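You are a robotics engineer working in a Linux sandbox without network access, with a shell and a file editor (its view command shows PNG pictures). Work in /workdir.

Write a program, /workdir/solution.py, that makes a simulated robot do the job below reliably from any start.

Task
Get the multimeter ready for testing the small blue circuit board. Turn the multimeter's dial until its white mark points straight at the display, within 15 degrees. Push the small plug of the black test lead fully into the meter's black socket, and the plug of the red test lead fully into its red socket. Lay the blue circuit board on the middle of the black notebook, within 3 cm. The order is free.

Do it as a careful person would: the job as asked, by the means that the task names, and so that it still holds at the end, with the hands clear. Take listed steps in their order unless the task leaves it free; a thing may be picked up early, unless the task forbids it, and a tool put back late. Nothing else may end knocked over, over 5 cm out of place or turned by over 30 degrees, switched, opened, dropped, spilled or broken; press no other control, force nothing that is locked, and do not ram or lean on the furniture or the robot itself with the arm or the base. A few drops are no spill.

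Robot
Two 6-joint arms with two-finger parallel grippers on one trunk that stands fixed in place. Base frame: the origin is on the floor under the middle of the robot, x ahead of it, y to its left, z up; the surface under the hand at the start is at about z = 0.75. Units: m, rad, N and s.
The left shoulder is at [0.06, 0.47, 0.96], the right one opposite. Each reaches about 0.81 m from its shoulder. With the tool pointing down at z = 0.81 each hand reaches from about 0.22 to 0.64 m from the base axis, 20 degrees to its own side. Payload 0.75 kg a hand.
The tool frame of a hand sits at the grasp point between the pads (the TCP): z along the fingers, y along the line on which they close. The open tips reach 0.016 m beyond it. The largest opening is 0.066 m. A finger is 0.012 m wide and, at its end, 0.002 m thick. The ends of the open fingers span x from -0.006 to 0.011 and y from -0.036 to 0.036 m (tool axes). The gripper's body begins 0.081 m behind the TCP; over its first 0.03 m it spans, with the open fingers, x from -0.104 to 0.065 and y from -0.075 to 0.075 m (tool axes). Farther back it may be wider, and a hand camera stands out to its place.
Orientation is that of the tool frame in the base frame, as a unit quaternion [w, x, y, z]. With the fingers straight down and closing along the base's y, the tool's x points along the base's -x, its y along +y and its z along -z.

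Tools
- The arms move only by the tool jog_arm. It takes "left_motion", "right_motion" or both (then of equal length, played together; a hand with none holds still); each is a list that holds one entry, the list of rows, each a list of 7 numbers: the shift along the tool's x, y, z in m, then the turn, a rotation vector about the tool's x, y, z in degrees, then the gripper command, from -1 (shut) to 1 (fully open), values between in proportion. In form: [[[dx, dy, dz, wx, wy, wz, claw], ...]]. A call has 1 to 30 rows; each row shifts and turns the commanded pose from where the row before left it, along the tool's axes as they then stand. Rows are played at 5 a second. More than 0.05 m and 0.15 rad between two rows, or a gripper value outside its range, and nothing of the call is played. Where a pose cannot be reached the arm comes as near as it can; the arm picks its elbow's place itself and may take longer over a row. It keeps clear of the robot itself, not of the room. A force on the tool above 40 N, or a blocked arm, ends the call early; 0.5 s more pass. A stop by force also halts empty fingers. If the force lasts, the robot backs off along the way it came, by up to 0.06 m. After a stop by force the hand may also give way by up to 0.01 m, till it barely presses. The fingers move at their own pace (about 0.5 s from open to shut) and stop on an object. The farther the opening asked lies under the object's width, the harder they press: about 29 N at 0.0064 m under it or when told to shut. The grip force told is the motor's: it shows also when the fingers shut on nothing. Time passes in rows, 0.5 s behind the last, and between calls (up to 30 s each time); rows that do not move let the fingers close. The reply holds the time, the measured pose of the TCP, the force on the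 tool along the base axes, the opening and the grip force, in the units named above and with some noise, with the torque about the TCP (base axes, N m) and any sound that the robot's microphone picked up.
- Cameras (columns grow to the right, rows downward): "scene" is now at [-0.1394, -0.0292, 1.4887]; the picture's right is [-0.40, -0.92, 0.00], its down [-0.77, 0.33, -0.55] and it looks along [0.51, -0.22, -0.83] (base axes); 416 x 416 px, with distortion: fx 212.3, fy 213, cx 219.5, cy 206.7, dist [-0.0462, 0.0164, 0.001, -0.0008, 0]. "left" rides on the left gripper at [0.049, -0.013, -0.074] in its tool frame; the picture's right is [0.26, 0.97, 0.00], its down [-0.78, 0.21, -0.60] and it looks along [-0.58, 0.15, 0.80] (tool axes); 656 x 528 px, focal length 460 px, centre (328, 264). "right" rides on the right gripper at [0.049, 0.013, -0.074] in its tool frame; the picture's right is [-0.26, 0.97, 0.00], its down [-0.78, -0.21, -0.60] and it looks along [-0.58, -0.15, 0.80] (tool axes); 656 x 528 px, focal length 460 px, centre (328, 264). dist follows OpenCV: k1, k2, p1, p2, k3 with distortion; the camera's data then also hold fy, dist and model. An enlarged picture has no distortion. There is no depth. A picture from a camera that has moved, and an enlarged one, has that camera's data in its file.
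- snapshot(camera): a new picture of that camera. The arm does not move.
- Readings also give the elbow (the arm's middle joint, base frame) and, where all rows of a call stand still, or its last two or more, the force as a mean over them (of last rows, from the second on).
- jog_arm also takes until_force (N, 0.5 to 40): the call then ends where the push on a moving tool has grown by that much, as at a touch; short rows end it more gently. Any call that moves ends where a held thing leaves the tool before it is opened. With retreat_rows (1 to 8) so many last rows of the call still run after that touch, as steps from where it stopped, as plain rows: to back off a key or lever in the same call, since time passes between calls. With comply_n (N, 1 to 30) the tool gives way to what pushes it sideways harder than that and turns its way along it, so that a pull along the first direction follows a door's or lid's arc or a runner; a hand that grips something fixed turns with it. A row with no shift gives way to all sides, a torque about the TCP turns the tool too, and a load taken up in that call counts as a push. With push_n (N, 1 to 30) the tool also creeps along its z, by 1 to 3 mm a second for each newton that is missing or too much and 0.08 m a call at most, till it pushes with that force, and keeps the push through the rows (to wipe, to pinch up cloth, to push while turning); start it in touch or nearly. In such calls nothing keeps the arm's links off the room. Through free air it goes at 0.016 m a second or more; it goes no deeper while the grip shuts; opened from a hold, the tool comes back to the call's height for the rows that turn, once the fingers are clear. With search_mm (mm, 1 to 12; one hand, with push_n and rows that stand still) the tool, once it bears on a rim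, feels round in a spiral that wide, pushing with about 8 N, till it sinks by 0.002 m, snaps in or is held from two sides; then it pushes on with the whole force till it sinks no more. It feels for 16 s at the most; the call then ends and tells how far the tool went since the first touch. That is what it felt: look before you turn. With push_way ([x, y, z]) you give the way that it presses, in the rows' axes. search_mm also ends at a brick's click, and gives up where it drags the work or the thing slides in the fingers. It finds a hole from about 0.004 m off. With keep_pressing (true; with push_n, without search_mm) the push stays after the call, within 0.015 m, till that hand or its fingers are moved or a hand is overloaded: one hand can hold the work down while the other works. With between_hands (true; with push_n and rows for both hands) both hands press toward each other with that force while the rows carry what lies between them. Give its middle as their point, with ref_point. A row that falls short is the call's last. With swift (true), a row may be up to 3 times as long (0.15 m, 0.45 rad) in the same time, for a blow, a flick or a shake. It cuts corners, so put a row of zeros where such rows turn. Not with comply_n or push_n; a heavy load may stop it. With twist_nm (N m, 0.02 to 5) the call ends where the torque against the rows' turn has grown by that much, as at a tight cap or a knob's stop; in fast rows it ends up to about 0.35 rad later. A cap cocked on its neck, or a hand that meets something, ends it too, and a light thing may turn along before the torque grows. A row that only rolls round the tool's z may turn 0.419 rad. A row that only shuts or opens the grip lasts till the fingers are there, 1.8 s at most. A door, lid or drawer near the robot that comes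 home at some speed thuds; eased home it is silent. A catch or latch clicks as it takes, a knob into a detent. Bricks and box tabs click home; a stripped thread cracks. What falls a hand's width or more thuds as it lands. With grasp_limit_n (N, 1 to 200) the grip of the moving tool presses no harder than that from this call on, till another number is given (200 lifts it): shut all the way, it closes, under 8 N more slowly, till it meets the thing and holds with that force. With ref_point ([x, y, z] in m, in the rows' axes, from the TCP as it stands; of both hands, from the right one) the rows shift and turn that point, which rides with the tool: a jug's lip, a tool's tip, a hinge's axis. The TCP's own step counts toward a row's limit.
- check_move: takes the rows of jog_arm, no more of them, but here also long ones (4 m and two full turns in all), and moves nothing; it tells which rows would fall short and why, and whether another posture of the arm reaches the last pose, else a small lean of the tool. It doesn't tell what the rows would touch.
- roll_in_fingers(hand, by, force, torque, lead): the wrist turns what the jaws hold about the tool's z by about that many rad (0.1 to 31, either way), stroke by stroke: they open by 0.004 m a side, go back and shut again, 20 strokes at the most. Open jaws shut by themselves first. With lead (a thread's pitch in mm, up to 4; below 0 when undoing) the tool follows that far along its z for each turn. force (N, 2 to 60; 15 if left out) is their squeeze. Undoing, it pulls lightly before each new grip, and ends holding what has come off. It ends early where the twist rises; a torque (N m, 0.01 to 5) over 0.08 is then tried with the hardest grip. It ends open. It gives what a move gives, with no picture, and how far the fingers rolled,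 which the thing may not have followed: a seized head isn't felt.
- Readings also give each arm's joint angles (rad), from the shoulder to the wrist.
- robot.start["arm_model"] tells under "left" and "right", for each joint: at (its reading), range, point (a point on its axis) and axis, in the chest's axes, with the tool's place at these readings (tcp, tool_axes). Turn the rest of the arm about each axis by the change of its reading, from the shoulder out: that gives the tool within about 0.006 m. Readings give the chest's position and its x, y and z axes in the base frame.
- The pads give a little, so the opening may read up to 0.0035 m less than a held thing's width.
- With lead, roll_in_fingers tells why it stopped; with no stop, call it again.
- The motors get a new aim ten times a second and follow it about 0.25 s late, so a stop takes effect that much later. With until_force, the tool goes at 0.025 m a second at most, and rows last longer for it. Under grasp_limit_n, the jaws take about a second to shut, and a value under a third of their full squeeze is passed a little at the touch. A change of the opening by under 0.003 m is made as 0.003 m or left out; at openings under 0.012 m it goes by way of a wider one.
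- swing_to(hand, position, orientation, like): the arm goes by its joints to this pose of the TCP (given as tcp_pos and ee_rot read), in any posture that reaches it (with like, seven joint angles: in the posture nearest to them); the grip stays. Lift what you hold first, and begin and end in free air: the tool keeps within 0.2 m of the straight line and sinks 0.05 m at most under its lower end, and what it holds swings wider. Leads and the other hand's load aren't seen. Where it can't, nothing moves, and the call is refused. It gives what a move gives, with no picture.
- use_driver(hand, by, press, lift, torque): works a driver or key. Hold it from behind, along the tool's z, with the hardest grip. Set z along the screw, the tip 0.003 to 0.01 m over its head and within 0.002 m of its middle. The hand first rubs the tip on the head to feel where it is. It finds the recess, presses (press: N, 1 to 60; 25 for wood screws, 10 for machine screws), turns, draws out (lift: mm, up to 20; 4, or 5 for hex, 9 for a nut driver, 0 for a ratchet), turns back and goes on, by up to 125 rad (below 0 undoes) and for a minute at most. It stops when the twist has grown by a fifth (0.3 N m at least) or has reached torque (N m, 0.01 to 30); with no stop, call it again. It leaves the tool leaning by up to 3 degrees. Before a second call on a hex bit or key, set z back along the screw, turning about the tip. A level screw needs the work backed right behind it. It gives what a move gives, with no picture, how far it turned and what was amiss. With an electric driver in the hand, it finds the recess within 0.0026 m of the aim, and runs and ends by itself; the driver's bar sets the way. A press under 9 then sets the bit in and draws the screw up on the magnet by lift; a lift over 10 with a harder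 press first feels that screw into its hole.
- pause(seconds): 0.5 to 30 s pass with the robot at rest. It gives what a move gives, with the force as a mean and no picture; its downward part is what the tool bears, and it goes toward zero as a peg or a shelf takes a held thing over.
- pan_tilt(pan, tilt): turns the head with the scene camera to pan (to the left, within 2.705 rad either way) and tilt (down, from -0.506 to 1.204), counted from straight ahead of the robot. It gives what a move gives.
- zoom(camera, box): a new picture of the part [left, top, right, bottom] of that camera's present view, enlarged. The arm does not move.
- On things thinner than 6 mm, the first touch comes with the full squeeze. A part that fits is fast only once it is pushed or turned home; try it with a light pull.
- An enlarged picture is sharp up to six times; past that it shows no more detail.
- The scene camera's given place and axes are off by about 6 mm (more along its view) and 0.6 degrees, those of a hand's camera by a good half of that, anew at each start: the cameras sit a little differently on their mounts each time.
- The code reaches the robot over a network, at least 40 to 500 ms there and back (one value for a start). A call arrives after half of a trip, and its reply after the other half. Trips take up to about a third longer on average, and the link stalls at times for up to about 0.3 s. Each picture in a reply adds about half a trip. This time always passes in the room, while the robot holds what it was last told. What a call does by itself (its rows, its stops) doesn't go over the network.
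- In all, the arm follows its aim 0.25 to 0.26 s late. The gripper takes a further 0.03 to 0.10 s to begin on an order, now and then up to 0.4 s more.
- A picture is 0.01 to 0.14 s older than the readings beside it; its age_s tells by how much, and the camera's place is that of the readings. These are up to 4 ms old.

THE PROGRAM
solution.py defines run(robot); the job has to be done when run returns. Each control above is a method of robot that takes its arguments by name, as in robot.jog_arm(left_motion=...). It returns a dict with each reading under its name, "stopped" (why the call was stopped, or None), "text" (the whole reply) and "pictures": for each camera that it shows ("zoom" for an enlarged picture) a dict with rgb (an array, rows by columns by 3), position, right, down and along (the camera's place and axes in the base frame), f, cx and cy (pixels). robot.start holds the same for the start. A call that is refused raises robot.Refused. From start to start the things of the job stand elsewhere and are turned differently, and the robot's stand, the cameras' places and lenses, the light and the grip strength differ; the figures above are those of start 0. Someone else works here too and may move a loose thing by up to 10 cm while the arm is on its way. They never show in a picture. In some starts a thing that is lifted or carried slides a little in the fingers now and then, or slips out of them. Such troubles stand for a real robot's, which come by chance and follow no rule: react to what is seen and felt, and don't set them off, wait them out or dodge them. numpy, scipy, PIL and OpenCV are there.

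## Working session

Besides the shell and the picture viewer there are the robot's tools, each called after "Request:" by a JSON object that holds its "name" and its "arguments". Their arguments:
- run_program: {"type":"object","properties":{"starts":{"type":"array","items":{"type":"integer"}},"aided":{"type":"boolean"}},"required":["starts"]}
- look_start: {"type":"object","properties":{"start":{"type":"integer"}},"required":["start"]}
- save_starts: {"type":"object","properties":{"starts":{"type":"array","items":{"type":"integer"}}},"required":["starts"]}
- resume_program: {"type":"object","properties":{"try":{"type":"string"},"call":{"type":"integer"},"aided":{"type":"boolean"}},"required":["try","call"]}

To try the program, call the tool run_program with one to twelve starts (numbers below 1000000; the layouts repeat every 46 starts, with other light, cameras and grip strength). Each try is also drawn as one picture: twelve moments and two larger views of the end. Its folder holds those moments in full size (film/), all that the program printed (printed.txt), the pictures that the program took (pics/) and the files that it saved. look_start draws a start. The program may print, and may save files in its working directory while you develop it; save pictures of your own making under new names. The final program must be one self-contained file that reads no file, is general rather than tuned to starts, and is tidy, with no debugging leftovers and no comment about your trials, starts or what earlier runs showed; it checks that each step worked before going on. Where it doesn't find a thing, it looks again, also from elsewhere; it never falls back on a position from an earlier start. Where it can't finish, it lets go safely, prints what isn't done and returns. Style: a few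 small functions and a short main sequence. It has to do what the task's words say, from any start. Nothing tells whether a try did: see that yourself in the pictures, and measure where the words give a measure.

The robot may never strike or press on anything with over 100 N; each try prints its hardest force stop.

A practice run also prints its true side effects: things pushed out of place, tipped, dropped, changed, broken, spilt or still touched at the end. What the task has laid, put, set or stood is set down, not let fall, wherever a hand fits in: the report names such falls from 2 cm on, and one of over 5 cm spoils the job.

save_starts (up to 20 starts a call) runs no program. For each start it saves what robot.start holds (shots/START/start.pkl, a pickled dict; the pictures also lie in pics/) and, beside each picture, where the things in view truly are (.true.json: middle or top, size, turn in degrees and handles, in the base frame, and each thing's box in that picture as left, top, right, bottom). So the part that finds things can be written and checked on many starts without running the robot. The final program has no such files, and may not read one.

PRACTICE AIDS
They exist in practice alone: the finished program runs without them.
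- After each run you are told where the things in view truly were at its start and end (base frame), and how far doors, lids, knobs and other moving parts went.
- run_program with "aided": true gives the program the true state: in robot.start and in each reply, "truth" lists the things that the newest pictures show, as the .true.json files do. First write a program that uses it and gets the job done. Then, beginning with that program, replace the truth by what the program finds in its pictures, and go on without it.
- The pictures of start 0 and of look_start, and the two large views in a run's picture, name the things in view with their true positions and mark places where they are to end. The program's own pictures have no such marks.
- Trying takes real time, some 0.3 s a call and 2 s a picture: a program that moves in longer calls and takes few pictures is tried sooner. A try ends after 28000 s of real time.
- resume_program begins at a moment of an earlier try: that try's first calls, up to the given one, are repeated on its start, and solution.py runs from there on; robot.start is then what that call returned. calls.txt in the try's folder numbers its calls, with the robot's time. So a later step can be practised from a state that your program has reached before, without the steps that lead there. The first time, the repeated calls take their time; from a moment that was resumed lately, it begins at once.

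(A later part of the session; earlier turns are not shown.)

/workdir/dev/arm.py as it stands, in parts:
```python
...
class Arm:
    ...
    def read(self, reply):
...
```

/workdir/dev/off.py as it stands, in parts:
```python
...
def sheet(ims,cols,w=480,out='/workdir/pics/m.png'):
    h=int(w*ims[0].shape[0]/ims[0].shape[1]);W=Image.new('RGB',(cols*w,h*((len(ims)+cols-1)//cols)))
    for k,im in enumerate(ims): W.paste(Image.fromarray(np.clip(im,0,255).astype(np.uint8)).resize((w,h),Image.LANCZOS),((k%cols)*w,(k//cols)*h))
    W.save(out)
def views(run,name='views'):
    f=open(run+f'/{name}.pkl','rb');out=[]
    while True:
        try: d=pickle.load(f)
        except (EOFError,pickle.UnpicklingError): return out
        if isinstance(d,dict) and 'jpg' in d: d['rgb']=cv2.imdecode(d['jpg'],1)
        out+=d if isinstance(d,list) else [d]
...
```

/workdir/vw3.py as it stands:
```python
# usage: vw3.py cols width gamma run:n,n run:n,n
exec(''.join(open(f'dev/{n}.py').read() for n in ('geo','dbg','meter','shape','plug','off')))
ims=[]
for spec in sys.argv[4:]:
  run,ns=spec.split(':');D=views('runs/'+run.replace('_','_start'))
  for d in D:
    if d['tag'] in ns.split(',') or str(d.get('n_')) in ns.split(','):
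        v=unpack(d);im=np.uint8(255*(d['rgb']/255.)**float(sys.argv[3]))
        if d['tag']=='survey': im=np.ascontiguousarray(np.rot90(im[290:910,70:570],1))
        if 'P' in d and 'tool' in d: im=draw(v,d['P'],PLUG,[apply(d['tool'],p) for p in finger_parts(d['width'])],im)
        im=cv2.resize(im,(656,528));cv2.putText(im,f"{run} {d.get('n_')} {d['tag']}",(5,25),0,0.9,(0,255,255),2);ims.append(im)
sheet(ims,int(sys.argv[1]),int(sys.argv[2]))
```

View /workdir/pics/m.png

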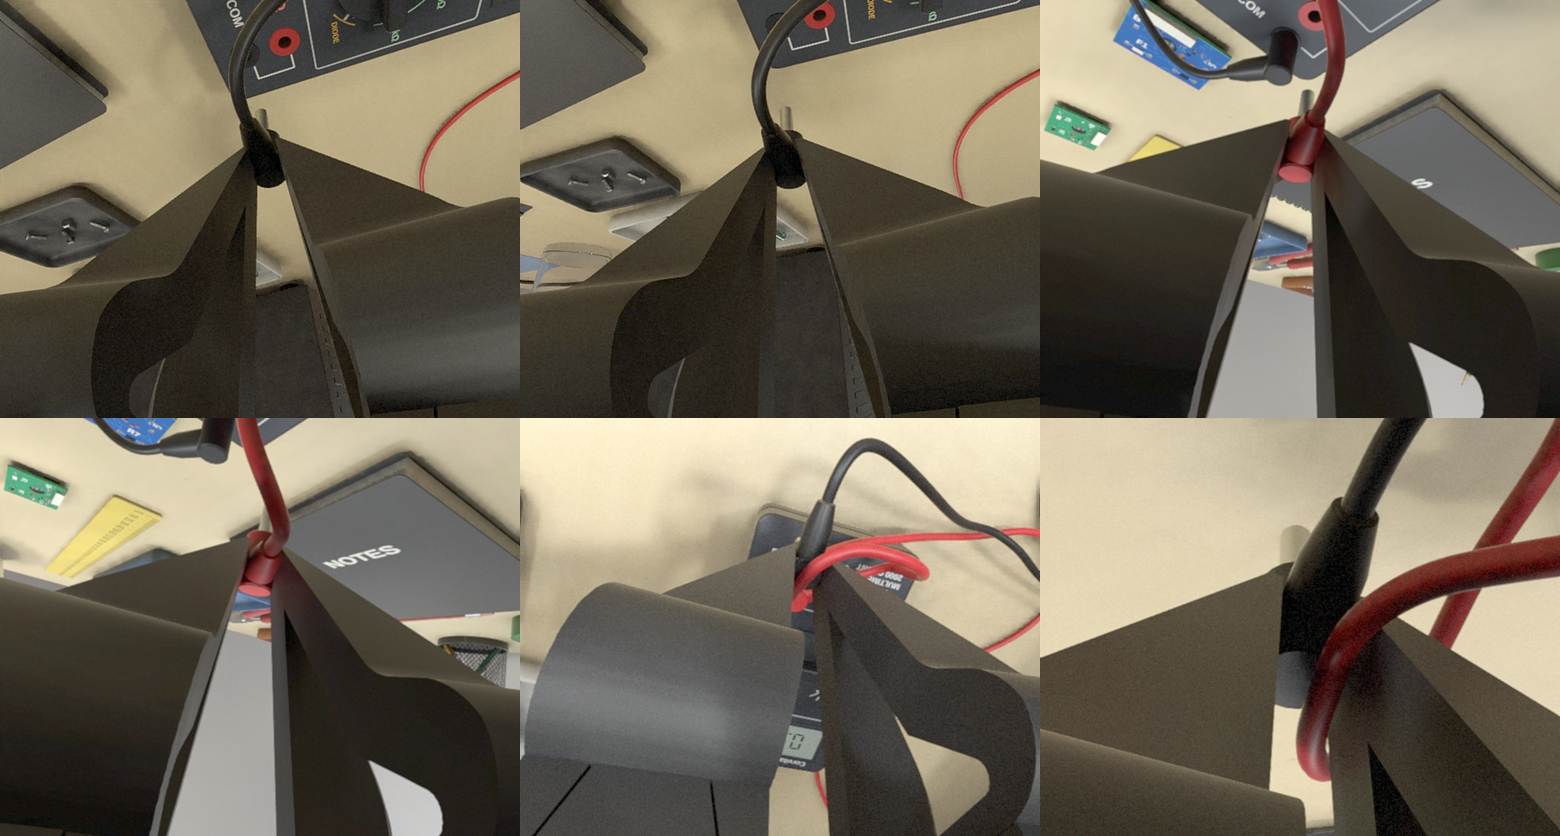

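```bash
cd /workdir; sed -n 20,45p runs/031_start13/log.txt | cut -c1-170; ls runs/031_start13/ runs/031_start13/film; python3 vw3.py 3 520 0.65 031_13:1,7,8,9,10,11
```

```text
sight 51 [411.6  -9.6 776.4] yaw 7.7 z [-0.007  0.012  1.   ]
keep 6 sight
offsets [ 27.5   4.7   5.9 -51.2 -29.4  33.7  -4.9 -10.  -29. ] [3.  8.2 9.9 1.2]
mount right [-6.1 -2.9  1.5] [0.8  0.4  0.8  0.43 0.8 ]
offsets [ 28.   10.9 -10.9 -46.5 -20.  -30.2  -0.9  -5.3  32.1] [0.3 0.6 0.5 0.6]
  travel right 0.81 [231.8 -71.8 901.7] yaw -111.6 z [-0.126 -0.318 -0.94 ]
see plug black (0,) 1.51 [225.8 -61.2 751.1] yaw 22.1 z [0.018 0.017 1.   ]
keep 7 plug
PLAN black 1.15 right flip 0 tilt -22 swing -60
  travel right 0.81 [233.9 -57.8 801.8] yaw -157.9 z [-0.347 -0.141 -0.927]
see plug black (0,) 1.48 [227.3 -62.7 749.7] yaw 23.4 z [-0.03   0.086  0.996]
keep 8 plug
   glide [-0.9  0.7 -1. ] [-2.5  5.5  6.3  3.1  3.3 -7. ]
see plug black (0,) 1.72 [227.4 -62.9 749.7] yaw 23.4 z [-0.033  0.083  0.996]
keep 9 plug
   glide [0.8 0.8 1.7] [ -1.6   8.7   7.2   2.8   4.9 -10.7]
   nudge [-0.8 -0.8 -1.7] [ 0.  -0.5 -1.4] [ -1.8   6.2   6.8   4.4   6.3 -11.5]
plug shut None [235.1 -59.6 768.9] yaw -156.9 z [-0.346 -0.151 -0.926] [-3.7 -5.2  3.8] [0.14, -0.21, -0.05] 0.0 23.2 []
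TROUBLE the plug is not in the fingers
  travel right 0.81 [ 250. -320. 1000.] yaw -135.0 z [ 0.  0. -1.]
keep 10 survey
meter 0.52 [414.9   1.6 776. ] yaw 10.0 z [0. 0. 1.] [(array([0.44, 0.34]), array([0.9 , 0.58]))]
keep 11 survey
guess 0.65 [ 311.9 -183.6  750. ] yaw -40.0 z [0. 0. 1.]
  travel right 0.81 [ 311.1 -204.   810.5] yaw -131.3 z [-0.058 -0.065 -0.996]
see plug black (0,) 0.45 [ 308.3 -186.7  750.7] yaw 129.6 z [ 0.148 -0.089  0.985]
runs/031_start13/:
calls.txt
film
film.png
log.txt
notes.pkl
pics
printed.txt
solution.py
views.pkl

runs/031_start13/film:
00_0s.png
01_12s.png
02_40s.png
03_62s.png
04_78s.png
05_97s.png
06_129s.png
07_155s.png
08_168s.png
09_206s.png
10_255s.png
11_292s.png
```

View /workdir/pics/m.png

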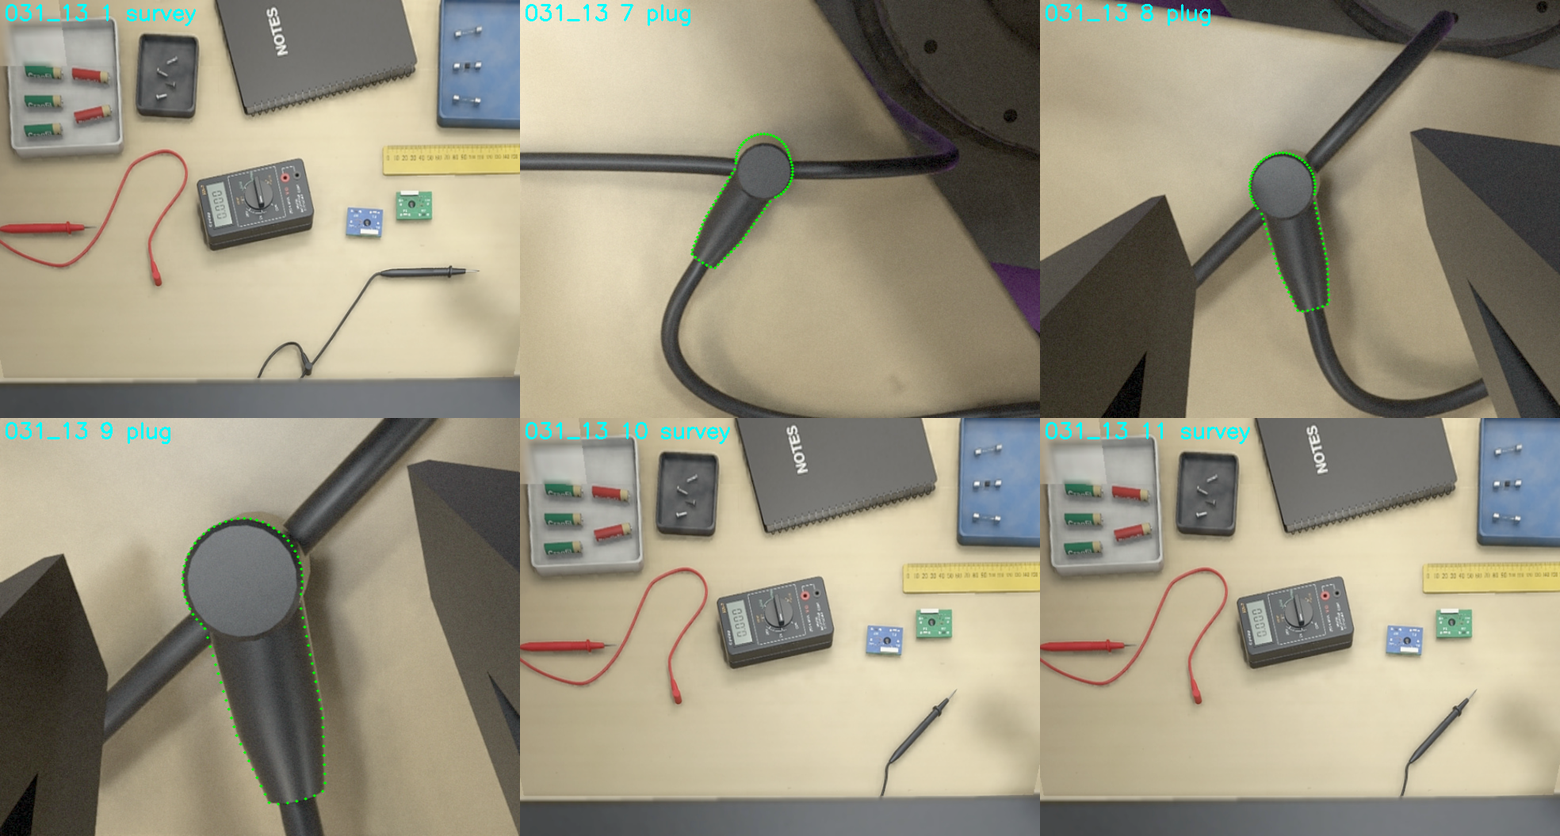

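```bash
cd /workdir; cat runs/031_start13/printed.txt | head -30; grep -n "" runs/031_start13/calls.txt | sed -n 28,60p | cut -c1-200; python3 - <<'E'
exec(''.join(open(f'dev/{n}.py').read() for n in ('geo','dbg','meter','shape','plug','held','off')))
for d in views('runs/031_start13'):
    if d['n_'] in (9,10,12,13,14): print(d['n_'],d['tag'],[(t['name'],t.get('middle',t.get('top'))) for t in (d['truth'] or []) if 'plug' in t['name'] or 'lead' in t['name'] or 'probe' in t['name']])
E
```

```text
the plug is not in the fingers
the black plug was not found
PLAN black 1.15 right flip 0 tilt -22 swing -60
PLAN red 0.73 left flip 180 tilt 32 swing 15
PUSH left 0.075 34 False
PUSH left 0.044 34 False
PUSH left 0.02 26 True
28:28 55.9 s jog_arm
29:29 56.0 s zoom
30:30 60.3 s jog_arm
31:31 61.7 s jog_arm
32:32 63.2 s jog_arm
33:33 65.2 s jog_arm
34:34 66.9 s jog_arm
35:35 68.4 s jog_arm
36:36 70.2 s jog_arm
37:37 71.9 s jog_arm
38:38 76.6 s jog_arm
39:39 77.7 s pan_tilt
40:40 77.8 s snapshot
41:41 78.2 s zoom
42:42 78.5 s zoom
43:43 78.8 s zoom
44:44 80.8 s pan_tilt
45:45 81.0 s snapshot
46:46 81.2 s zoom
47:47 81.6 s zoom
48:48 81.9 s zoom
49:49 87.1 s jog_arm
50:50 87.2 s zoom
51:51 91.9 s jog_arm
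52:52 92.0 s zoom
53:53 96.6 s jog_arm
54:54 96.8 s zoom
55:55 104.1 s jog_arm
56:56 105.3 s jog_arm
57:57 109.9 s jog_arm
58:58 110.0 s snapshot
59:59 115.1 s jog_arm
60:60 115.3 s snapshot
9 plug [('test lead plug', None), ('test lead plug', None), ('test lead', None), ('test probe', None), ('test probe', None), ('test lead', None)]
10 survey [('test lead plug', None), ('test lead plug', None), ('test lead', None), ('test probe', None), ('test probe', None), ('test lead', None)]
12 plug [('test lead plug', None), ('test probe', None), ('test probe', None), ('test lead', None)]
13 plug [('test lead plug', None), ('test probe', None), ('test probe', None), ('test lead', None), ('test lead', None)]
14 plug [('test lead plug', None), ('test probe', None), ('test probe', None), ('test lead', None)]
```

View /workdir/runs/031_start13/film.png

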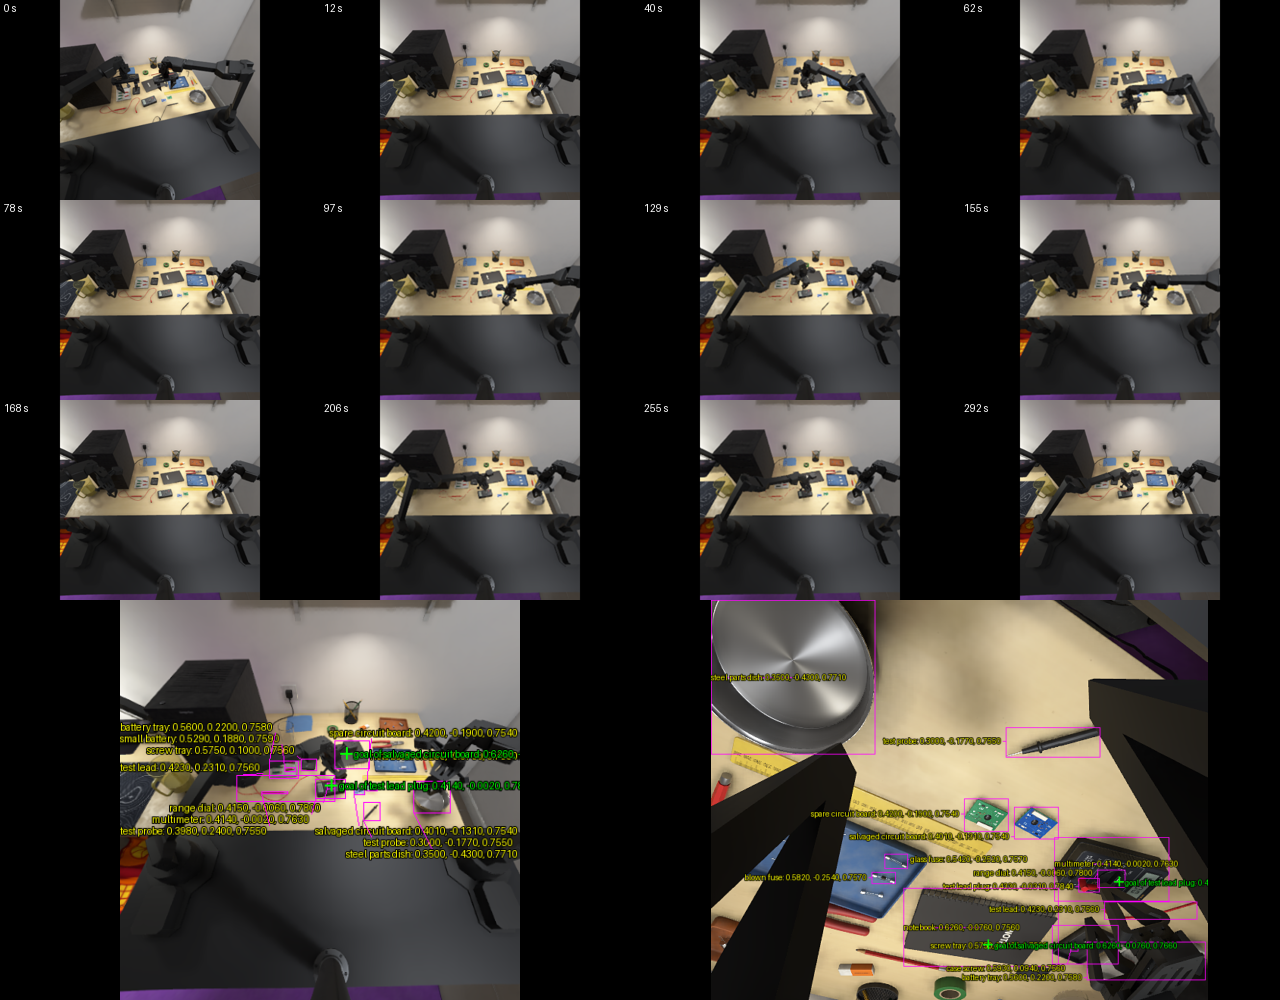

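```bash
cd /workdir; python3 - <<'E'
exec(''.join(open(f'dev/{n}.py').read() for n in ('geo','dbg','meter','shape','plug','held','off')))
for d in views('runs/031_start13'):
    if d['n_'] in (9,12,13,14): print(d['n_'],d['tag'],[t for t in (d['truth'] or []) if 'plug' in t['name']])
ims=[]
import glob
fs=sorted(glob.glob('runs/031_start13/pics/*.png'));print(len(fs),[f.split('/')[-1] for f in fs][:40])
E
```

```text
9 plug [{'name': 'test lead plug', 'centre': [0.231, -0.06, 0.757], 'size': [0.021, 0.009, 0.015], 'yaw': -158.0, 'tilt': 1, 'foot_top_z': [0.75, 0.765]}, {'name': 'test lead plug', 'centre': [0.34, 0.117, 0.757], 'size': [0.021, 0.009, 0.015], 'yaw': -165.0, 'tilt': 0, 'foot_top_z': [0.75, 0.765]}]
12 plug [{'name': 'test lead plug', 'centre': [0.34, 0.117, 0.757], 'size': [0.021, 0.009, 0.015], 'yaw': -165.0, 'tilt': 0, 'foot_top_z': [0.75, 0.765]}]
13 plug [{'name': 'test lead plug', 'centre': [0.34, 0.117, 0.757], 'size': [0.021, 0.009, 0.015], 'yaw': -165.0, 'tilt': 0, 'foot_top_z': [0.75, 0.765]}]
14 plug [{'name': 'test lead plug', 'centre': [0.34, 0.117, 0.757], 'size': [0.021, 0.009, 0.015], 'yaw': -165.0, 'tilt': 0, 'foot_top_z': [0.75, 0.765]}]
75 ['000_left.png', '000_right.png', '000_scene.png', '005_scene.png', '006_zoom.png', '007_zoom.png', '008_zoom.png', '010_scene.png', '011_zoom.png', '012_zoom.png', '013_zoom.png', '017_right.png', '020_right.png', '024_right.png', '027_right.png', '029_zoom.png', '033_zoom.png', '036_zoom.png', '050_scene.png', '051_zoom.png', '052_zoom.png', '053_zoom.png', '055_scene.png', '056_zoom.png', '057_zoom.png', '058_zoom.png', '061_zoom.png', '063_zoom.png', '066_zoom.png', '072_left.png', '074_left.png', '078_left.png', '080_left.png', '083_left.png', '086_left.png', '088_left.png', '090_left.png', '094_right.png',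 '097_right.png', '099_right.png']
```

```bash
cd /workdir; python3 - <<'E'
exec(''.join(open(f'dev/{n}.py').read() for n in ('geo','dbg','meter','shape','plug','held','off')))
ims=[np.array(Image.open(f'runs/031_start13/pics/{n}.png').convert('RGB')) for n in ('083_left','086_left','088_left','090_left','094_right','097_right')]
sheet([255*(i/255.)**0.65 for i in ims],3,520)
E
```

```text
(no output)
```

View /workdir/pics/m.png

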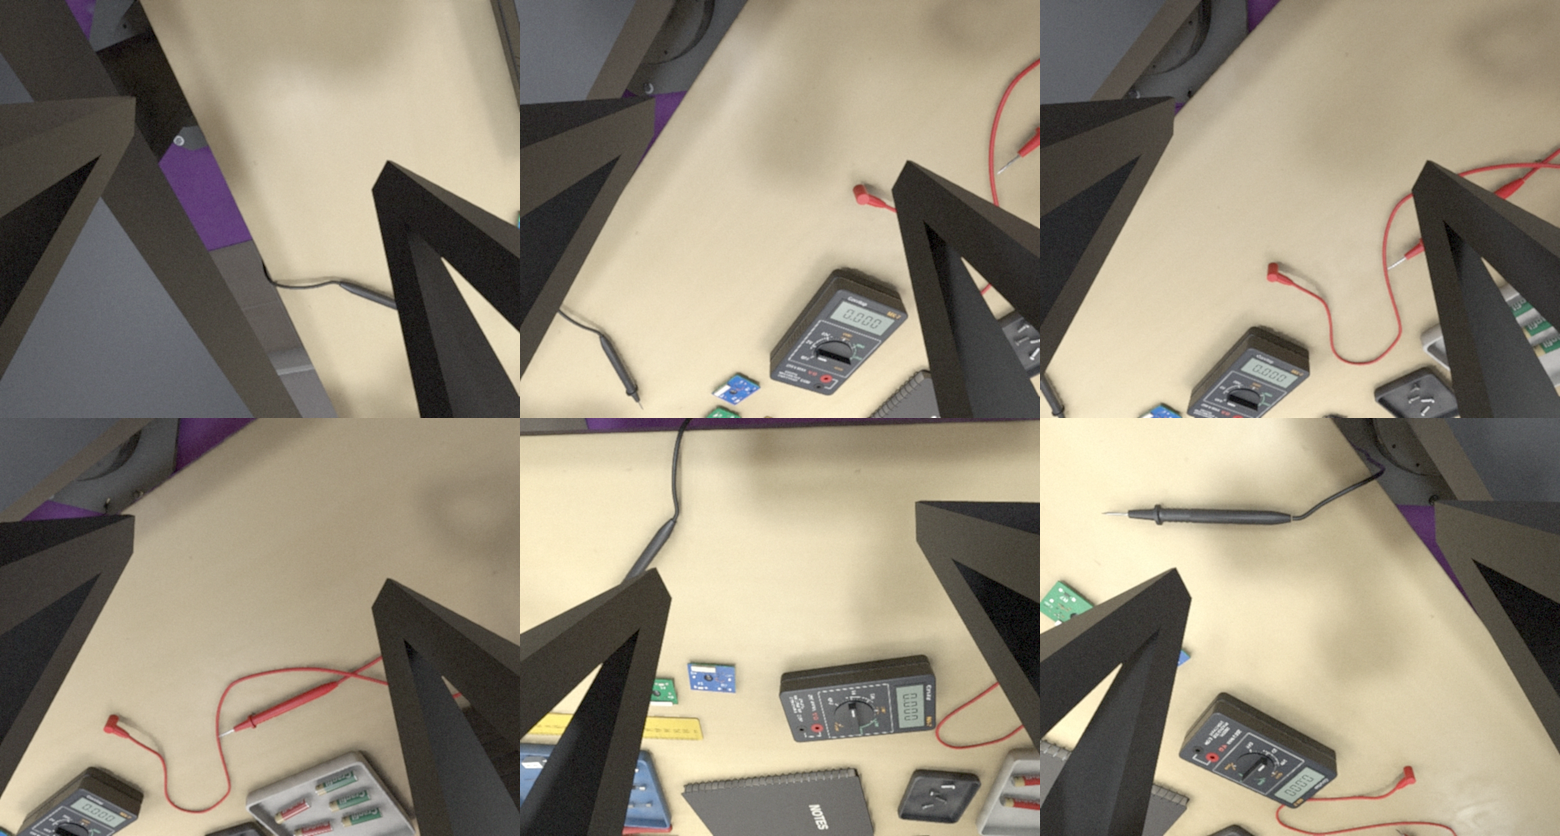

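```bash
cd /workdir; cat > solution.py <<'E'
import numpy as np
def run(robot):
    def p(r): print(r['right_width'], r['right_tcp_pos'], [(t['centre'],t['yaw'],t['tilt']) for t in r.get('truth',[]) if 'plug' in t['name']])
    p(robot.snapshot(camera='right'))
    for w in (0.018,0.014,0.010,0.0):
        robot.jog_arm(right_motion=[[[0,0,0,0,0,0,2*w/0.066-1]]*3])
        p(robot.snapshot(camera='right'))
E
sed -n 20,36p runs/031_start13/calls.txt
```

```text
20 34.6 s snapshot
21 39.6 s jog_arm
22 39.8 s snapshot
23 43.9 s jog_arm
24 44.0 s zoom
25 50.1 s jog_arm
26 51.5 s jog_arm
27 51.6 s zoom
28 55.9 s jog_arm
29 56.0 s zoom
30 60.3 s jog_arm
31 61.7 s jog_arm
32 63.2 s jog_arm
33 65.2 s jog_arm
34 66.9 s jog_arm
35 68.4 s jog_arm
36 70.2 s jog_arm
```

Request:
{"name": "resume_program", "arguments": {"try": "031_start13", "call": 34, "aided": true}}

```text
start 13: the program crashed; ended at 67 s after 1 calls; force stops 0; side effects: none; picture: runs/032_start13/film.png
truly, at the start (base frame, m): range dial middle [0.417, -0.006, 0.78], turned to 45.0 degrees (shut 0.0, open 270.0); multimeter middle [0.416, -0.002, 0.763], turned 12.0 degrees; test lead plug middle [0.34, 0.117, 0.757], turned -165.0 degrees; salvaged circuit board middle [0.401, -0.131, 0.754], turned 86.0 degrees; notebook middle [0.626, -0.076, 0.756], turned 14.0 degrees; test probe middle [0.34, -0.21, 0.756], turned -90.0 degrees; spare circuit board middle [0.42, -0.19, 0.754], turned -90.0 degrees; test probe middle [0.398, 0.24, 0.755], turned -90.0 degrees; test lead middle [0.417, 0.245, 0.753]; small battery middle [0.529, 0.188, 0.759], turned -78.0 degrees; case screw middle [0.552, 0.108, 0.756], turned 50.0 degrees; ruler middle [0.476, -0.31, 0.751], turned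 -90.0 degrees; small battery middle [0.511, 0.246, 0.759], turned -87.0 degrees; case screw middle [0.566, 0.097, 0.756], turned -50.0 degrees; glass fuse middle [0.542, -0.252, 0.757], turned -98.0 degrees; test lead middle [0.222, -0.036, 0.68]
truly, at the end (base frame, m): range dial middle [0.417, -0.006, 0.78], turned to 45.0 degrees (shut 0.0, open 270.0); multimeter middle [0.416, -0.002, 0.763], turned 12.0 degrees; test lead plug middle [0.34, 0.117, 0.757], turned -165.0 degrees; salvaged circuit board middle [0.401, -0.131, 0.754], turned 86.0 degrees; notebook middle [0.626, -0.076, 0.756], turned 14.0 degrees; test probe middle [0.3, -0.177, 0.755], turned -43.0 degrees; spare circuit board middle [0.42, -0.19, 0.754], turned -90.0 degrees; test probe middle [0.398, 0.24, 0.755], turned -90.0 degrees; test lead middle [0.417, 0.245, 0.753]; ruler middle [0.476, -0.31, 0.751], turned -90.0 degrees; case screw middle [0.552, 0.108, 0.756], turned 50.0 degrees; small battery middle [0.511, 0.246, 0.759], turned -87.0 degrees; test lead middle [0.201, -0.111, 0.434]; case screw middle [0.566, 0.097, 0.756], turned -50.0 degrees; screw tray middle [0.575, 0.1, 0.756], turned -94.0 degrees; case screw middle [0.579, 0.106, 0.756], turned 5.0 degrees
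truly, parts that move: range dial turns from 0 (shut) to 270 (open) degrees: 45 at the start, 45 to 45 on the way, 45 at the end
Traceback (most recent call last):
  File "solution.py", line 4, in run
    p(robot.snapshot(camera='right'))
    ~^^^^^^^^^^^^^^^^^^^^^^^^^^^^^^^^
  File "solution.py", line 3, in p
    def p(r): print(r['right_width'], r['right_tcp_pos'], [(t['centre'],t['yaw'],t['tilt']) for t in r.get('truth',[]) if 'plug' in t['name']])
                    ~^^^^^^^^^^^^^^^
KeyError: 'right_width'
```

```bash
cd /workdir; cat > solution.py <<'E'
import numpy as np
def run(robot):
    def p(r): print([(t['centre'],t['yaw'],t['tilt']) for t in r.get('truth',[]) if 'plug' in t['name']])
    p(robot.snapshot(camera='right'))
    for w in (0.018,0.014,0.010,0.0):
        r=robot.jog_arm(right_motion=[[[0,0,0,0,0,0,2*w/0.066-1]]*3]);print(r['right_width'], r['right_tcp_pos'])
        p(robot.snapshot(camera='right'))
E
```

```text
(no output)
```

Request:
{"name": "resume_program", "arguments": {"try": "031_start13", "call": 31, "aided": true}}

```text
start 13: the program ran to its end; ended at 69 s after 9 calls; force stops 0; side effects: none; picture: runs/033_start13/film.png
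truly, at the start (base frame, m): range dial middle [0.417, -0.006, 0.78], turned to 45.0 degrees (shut 0.0, open 270.0); multimeter middle [0.416, -0.002, 0.763], turned 12.0 degrees; test lead plug middle [0.34, 0.117, 0.757], turned -165.0 degrees; salvaged circuit board middle [0.401, -0.131, 0.754], turned 86.0 degrees; notebook middle [0.626, -0.076, 0.756], turned 14.0 degrees; test probe middle [0.34, -0.21, 0.756], turned -90.0 degrees; spare circuit board middle [0.42, -0.19, 0.754], turned -90.0 degrees; test probe middle [0.398, 0.24, 0.755], turned -90.0 degrees; test lead middle [0.417, 0.245, 0.753]; small battery middle [0.529, 0.188, 0.759], turned -78.0 degrees; case screw middle [0.552, 0.108, 0.756], turned 50.0 degrees; ruler middle [0.476, -0.31, 0.751], turned -90.0 degrees; small battery middle [0.511, 0.246, 0.759], turned -87.0 degrees; case screw middle [0.566, 0.097, 0.756], turned -50.0 degrees; glass fuse middle [0.542, -0.252, 0.757], turned -98.0 degrees; test lead middle [0.222, -0.036, 0.68]
truly, at the end (base frame, m): range dial middle [0.417, -0.006, 0.78], turned to 45.0 degrees (shut 0.0, open 270.0); multimeter middle [0.416, -0.002, 0.763], turned 12.0 degrees; test lead plug middle [0.34, 0.117, 0.757], turned -165.0 degrees; salvaged circuit board middle [0.401, -0.131, 0.754], turned 86.0 degrees; notebook middle [0.626, -0.076, 0.756], turned 14.0 degrees; test probe middle [0.334, -0.206, 0.756], turned -75.0 degrees; spare circuit board middle [0.42, -0.19, 0.754], turned -90.0 degrees; test lead middle [0.213, -0.066, 0.512]; test probe middle [0.398, 0.24, 0.755], turned -90.0 degrees; test lead middle [0.417, 0.245, 0.753]; case screw middle [0.552, 0.108, 0.756], turned 50.0 degrees; case screw middle [0.566, 0.097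, 0.756], turned -50.0 degrees; small battery middle [0.511, 0.246, 0.759], turned -87.0 degrees; screw tray middle [0.575, 0.1, 0.756], turned -94.0 degrees; case screw middle [0.579, 0.106, 0.756], turned 5.0 degrees; small battery middle [0.529, 0.188, 0.759], turned -78.0 degrees
truly, parts that move: range dial turns from 0 (shut) to 270 (open) degrees: 45 at the start, 45 to 45 on the way, 45 at the end
[([0.197, -0.078, 0.748], -157.0, 19), ([0.34, 0.117, 0.757], -165.0, 0)]
0.0184 [0.2368, -0.0636, 0.7749]
[([0.34, 0.117, 0.757], -165.0, 0)]
0.0144 [0.2368, -0.0638, 0.7747]
[([0.34, 0.117, 0.757], -165.0, 0)]
0.0104 [0.2368, -0.0638, 0.7745]
[([0.34, 0.117, 0.757], -165.0, 0)]
0.0 [0.2368, -0.064, 0.7743]
[([0.34, 0.117, 0.757], -165.0, 0)]
```

```bash
cd /workdir; ls runs/033_start13/pics; python3 - <<'E'
exec(''.join(open(f'dev/{n}.py').read() for n in ('geo','dbg','meter','shape','plug','held','off')))
import glob
ims=[np.array(Image.open(f).convert('RGB')) for f in sorted(glob.glob('runs/033_start13/pics/*right.png'))[-6:]]
sheet([255*(i/255.)**0.65 for i in ims],3,520)
E
```

```text
042_right.json
042_right.png
044_right.json
044_right.png
046_right.json
046_right.png
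048_right.json
048_right.png
051_right.json
051_right.png
```

View /workdir/pics/m.png

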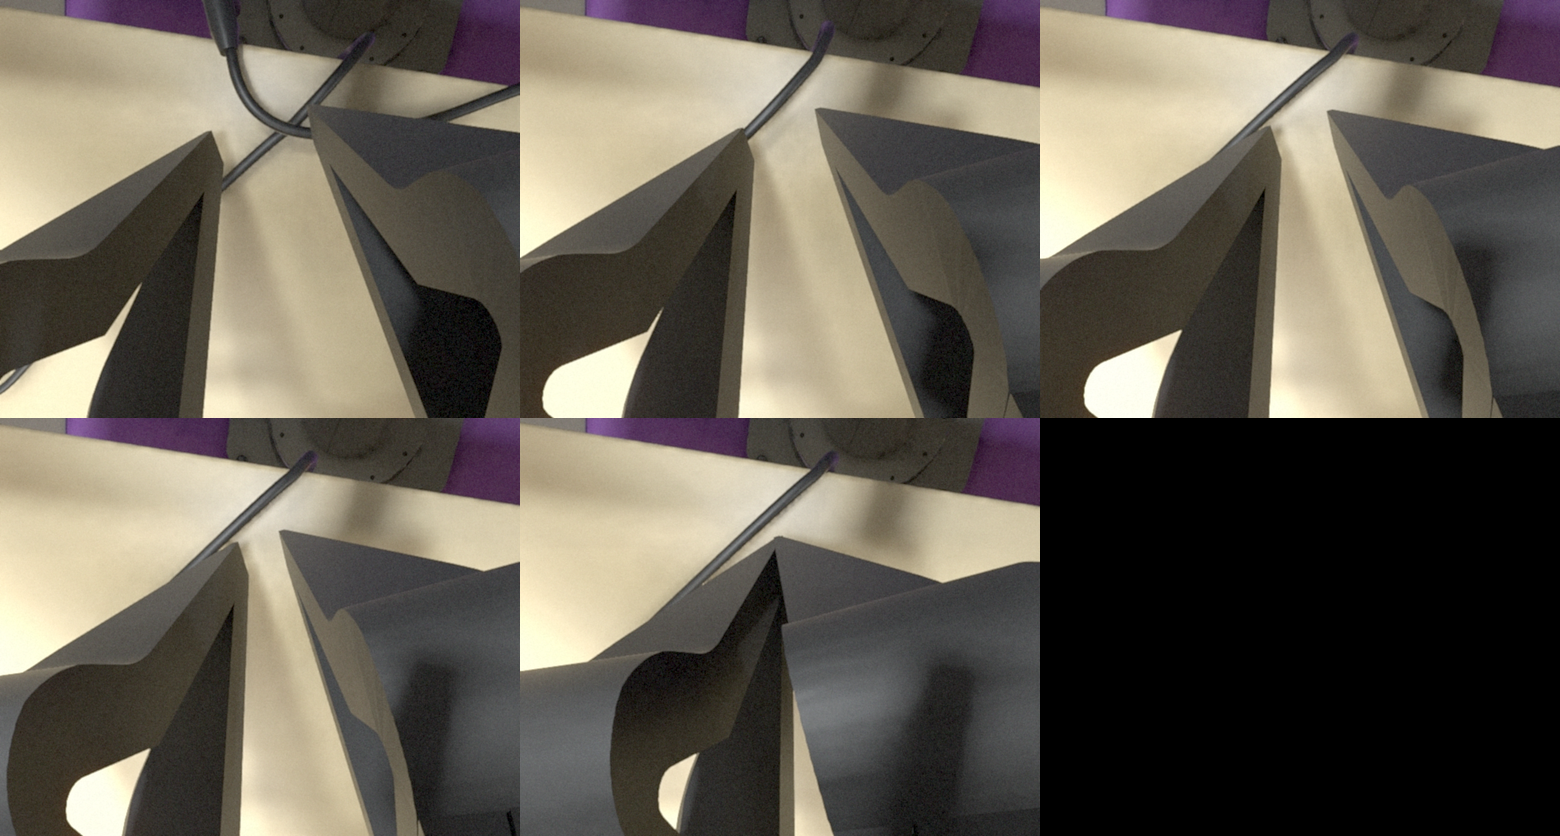

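```bash
cd /workdir; cat > solution.py <<'E'
import numpy as np
def run(robot):
    def p(r): print([(t['centre'],t['yaw'],t['tilt']) for t in r.get('truth',[]) if 'plug' in t['name']][:1])
    for k in range(6):
        p(robot.snapshot(camera='right'))
        robot.pause(seconds=0.5 if k<4 else 5)
E
```

```text
(no output)
```

Request:
{"name": "resume_program", "arguments": {"try": "031_start13", "call": 30, "aided": true}}

```text
start 13: the program ran to its end; ended at 78 s after 12 calls; force stops 0; side effects: none; picture: runs/034_start13/film.png
truly, at the start (base frame, m): range dial middle [0.417, -0.006, 0.78], turned to 45.0 degrees (shut 0.0, open 270.0); multimeter middle [0.416, -0.002, 0.763], turned 12.0 degrees; test lead plug middle [0.34, 0.117, 0.757], turned -165.0 degrees; salvaged circuit board middle [0.401, -0.131, 0.754], turned 86.0 degrees; notebook middle [0.626, -0.076, 0.756], turned 14.0 degrees; test probe middle [0.34, -0.21, 0.756], turned -90.0 degrees; spare circuit board middle [0.42, -0.19, 0.754], turned -90.0 degrees; test probe middle [0.398, 0.24, 0.755], turned -90.0 degrees; test lead middle [0.417, 0.245, 0.753]; small battery middle [0.529, 0.188, 0.759], turned -78.0 degrees; case screw middle [0.552, 0.108, 0.756], turned 50.0 degrees; ruler middle [0.476, -0.31, 0.751], turned -90.0 degrees; small battery middle [0.511, 0.246, 0.759], turned -87.0 degrees; case screw middle [0.566, 0.097, 0.756], turned -50.0 degrees; glass fuse middle [0.542, -0.252, 0.757], turned -98.0 degrees; test lead middle [0.222, -0.036, 0.68]
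truly, at the end (base frame, m): range dial middle [0.417, -0.006, 0.78], turned to 45.0 degrees (shut 0.0, open 270.0); test lead plug middle [0.231, -0.06, 0.757], turned -158.0 degrees; multimeter middle [0.416, -0.002, 0.763], turned 12.0 degrees; test lead plug middle [0.34, 0.117, 0.757], turned -165.0 degrees; salvaged circuit board middle [0.401, -0.131, 0.754], turned 86.0 degrees; notebook middle [0.626, -0.076, 0.756], turned 14.0 degrees; test lead middle [0.222, -0.036, 0.68]; test probe middle [0.34, -0.21, 0.756], turned -90.0 degrees; spare circuit board middle [0.42, -0.19, 0.754], turned -90.0 degrees; test probe middle [0.398, 0.24, 0.755], turned -90.0 degrees; test lead middle [0.417, 0.245, 0.753]; case screw middle [0.552, 0.108, 0.756], turned 50.0 degrees; case screw middle [0.566, 0.097, 0.756], turned -50.0 degrees; small battery middle [0.511, 0.246, 0.759], turned -87.0 degrees; screw tray middle [0.575, 0.1, 0.756], turned -94.0 degrees; case screw middle [0.579, 0.106, 0.756], turned 5.0 degrees
truly, parts that move: range dial turns from 0 (shut) to 270 (open) degrees: 45 at the start, 45 to 45 on the way, 45 at the end
[([0.231, -0.06, 0.757], -158.0, 1)]
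[([0.231, -0.06, 0.757], -158.0, 1)]
[([0.231, -0.06, 0.757], -158.0, 1)]
[([0.231, -0.06, 0.757], -158.0, 1)]
[([0.231, -0.06, 0.757], -158.0, 1)]
[([0.231, -0.06, 0.757], -158.0, 1)]
```

```bash
cd /workdir; grep -v "^keep\|glide\|nudge\|offsets" runs/031_start14/log.txt | cut -c1-150 | sed -n '14,200p' | grep -v "  press" | head -90; python3 vw3.py 4 400 0.65 031_14:1,16,17,25,26,27,28,29,30,32,33,34,35,36,37,38
```

```text
  travel right 0.81 [274.9 -42.6 813. ] yaw -115.2 z [-0.145 -0.31  -0.94 ]
see plug red (0,) 1.57 [260.6 -47.7 752.7] yaw -90.4 z [ 0.013 -0.026  1.   ]
PLAN red 0.77 left flip 0 tilt 12 swing 90
  travel right 0.81 [ 250. -320. 1000.] yaw -135.0 z [ 0.  0. -1.]
  travel left 0.81 [355.7 101.5 867.7] yaw 127.0 z [-0.206  0.273 -0.94 ]
sight 38 [345.2  89.5 779.2] yaw 10.0 z [0.061 0.062 0.996]
  travel left 0.81 [294.3  95.2 852.2] yaw -124.7 z [ 0.254 -0.337 -0.906]
sight 52 [338.7  92.7 772.6] yaw 8.9 z [0.023 0.019 1.   ]
  travel left 0.81 [362.8 116.5 863.5] yaw 18.8 z [ 0.254 -0.337 -0.906]
sight 44 [353.6  89.6 778.6] yaw 5.7 z [-0.005  0.009  1.   ]
  travel left 0.81 [320.2  60.8 860.3] yaw -123.1 z [-0.052  0.07  -0.996]
sight 51 [340.7  95.2 775.2] yaw 5.1 z [0.005 0.004 1.   ]
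mount left [-1.  -4.3 -2.9] [0.68 0.68 0.68 0.68 0.68]
  travel left 0.81 [260.7 -47.3 805.9] yaw 89.6 z [-0.002 -0.208 -0.978]
see plug red (0,) 1.43 [261.7 -41.1 751. ] yaw -90.7 z [-0.    -0.008  1.   ]
see plug red (0,) 1.68 [261.7 -41.1 750.6] yaw -90.7 z [-0.002 -0.007  1.   ]
plug shut None [261.5 -40.2 774.7] yaw 88.8 z [-0.003 -0.209 -0.978] [ 2.1 -5.5  6.7] [0.43, 0.02, -0.11] 0.0077 32.9 []
see held 1.37 [-0.3 -0.3 -0.4 -0.2 -0.1 -9.5] 0.0077
  travel left 0.84 [366.5  62.7 826.5] yaw 15.5 z [-0.197 -0.063 -0.978]
see held 1.14 [-0.6 -0.2  0.9  0.4 -0.3 -7.9] 0.0077
sight 27 [349.9  94.2 775.8] yaw 6.5 z [-0.006 -0.002  1.   ]
see held 1.15 [-0.1 -0.1  0.3  0.3 -0.4 -7.7] 0.0077
sight 22 [349.9  94.2 775.6] yaw 6.5 z [-0.002 -0.     1.   ]
  over [ 0.4  2.3  8.7  0.  -0.3 -7.5]
see held 1.15 [ -0.1  -0.2   0.2  -0.4   0.1 -12. ] 0.0077
sight 19 [349.9  94.6 775.7] yaw 6.5 z [-0.    -0.002  1.   ]
  over [ -0.4   1.6   5.1  -0.5   0.3 -12.2]
HEARD ['heard: snap']
PUSH left 0.081 10 True
see held 1.08 [-1.5 -2.4  2.7 -1.8  0.6 -5.6] 0.0077
sight 13 [352.2  95.  775.8] yaw 6.6 z [-0.002 -0.004  1.   ]
  travel left 0.81 [ 250.  320. 1000.] yaw 135.0 z [ 0. -0. -1.]
guess 0.65 [283.3  13.2 750. ] yaw 100.0 z [0. 0. 1.]
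  travel left 0.81 [281.   50.2 851.2] yaw 116.1 z [-0.038  0.078 -0.996]
see plug black (0,) 0.98 [285.4   3.5 749.6] yaw 112.6 z [-0.013  0.084  0.996]
PLAN black 1.51 left flip 180 tilt 2 swing 0
  travel left 0.81 [286.2   2.  802.6] yaw 112.6 z [ 0.013 -0.032 -0.999]
see plug black (0,) 1.08 [286.    3.6 748.9] yaw 112.4 z [-0.026  0.083  0.996]
see plug black (0,) 1.23 [285.2   5.4 750.8] yaw 112.8 z [0.008 0.01  1.   ]
plug shut None [286.2   3.3 772.8] yaw 113.3 z [ 0.008 -0.029 -1.   ] [  8.2 -14.3  -0.9] [0.04, 0.09, 0.05] 0.0077 32.6 []
see held 0.95 [ 0.1  0.3  0.3  0.6 10.5  0.2] 0.0077
  travel left 0.84 [370.6  55.  821.8] yaw -83.1 z [ 0.015 -0.149 -0.989]
see held 0.79 [ 0.1  0.2  0.4  0.1 -0.6 -1.1] 0.0077
sight 7 [346.7  96.5 777.3] yaw 5.1 z [0.025 0.02  0.999]
TROUBLE the multimeter is not where it was seen
  travel left 0.81 [286.2   3.3 787.4] yaw 113.4 z [ 0.006 -0.03  -1.   ]
  travel left 0.81 [ 250.  320. 1000.] yaw 135.0 z [ 0. -0. -1.]
meter 0.67 [347.5 106.8 776. ] yaw 5.0 z [0. 0. 1.] [(array([0.4 , 0.34]), array([0.89, 0.58]))]
guess 0.72 [292.4  11.9 750. ] yaw 120.0 z [0. 0. 1.]
  travel left 0.81 [275.1  24.5 809.9] yaw 172.0 z [-0.039  0.078 -0.996]
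see plug black (0,) 1.52 [287.7   3.5 754.1] yaw 113.1 z [0.051 0.025 0.998]
PLAN black 1.28 left flip 180 tilt 12 swing 0
  travel left 0.81 [287.8   4.2 807.3] yaw 113.1 z [ 0.082 -0.191 -0.978]
see plug black (0,) 1.27 [289.    3.4 752.7] yaw 112.7 z [0.045 0.045 0.998]
see plug black (0,) 1.58 [288.4   4.5 753.6] yaw 113.0 z [0.053 0.026 0.998]
plug shut None [287.8   6.2 776.2] yaw 113.3 z [ 0.084 -0.192 -0.978] [ 2.1 -5.2  3.9] [0.19, 0.19, 0.07] 0.008 32.9 []
see held 0.75 [ 0.4  0.9 -0.4  2.2 -0.6 -0.7] 0.0077
  travel left 0.84 [365.7  58.9 825. ] yaw -84.4 z [-0.06   0.215 -0.975]
see held 0.79 [ 0.3 -0.1  0.4  0.3  0.3 -0.4] 0.0077
sight 12 [340.6  95.2 775.6] yaw 0.4 z [-0.005 -0.006  1.   ]
see held 0.67 [ 1.2  1.   1.   3.1 -1.9 -0.2] 0.0077
sight 8 [340.6  95.3 775.5] yaw 0.5 z [-0.004 -0.007  1.   ]
  over [ 2.2  0.3 12.8  3.4 -1.9  0.1]
see held 0.77 [ -0.3  -0.4   9.6   0.7 -18.2  -9.2] 0.0077
sight 0 [340.6  95.2 775.6] yaw 0.4 z [-0.005 -0.006  1.   ]
  over [  1.   -0.9  14.9   0.6 -18.2  -9.2]
STOPOVER [330. -30. 750.] yaw 120.0 z [0. 0. 1.]
  travel left 0.84 [326.6 -26.8 781.5] yaw 130.2 z [ 0.407 -0.359 -0.84 ]
see held 1.26 [ -0.5   1.8   0.1  -1.7 -23.2  -1.8] 0.0077
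TROUBLE a place is out of the left arm's reach
  travel left 0.81 [287.8   5.9 791.5] yaw 113.5 z [ 0.082 -0.193 -0.978]
```

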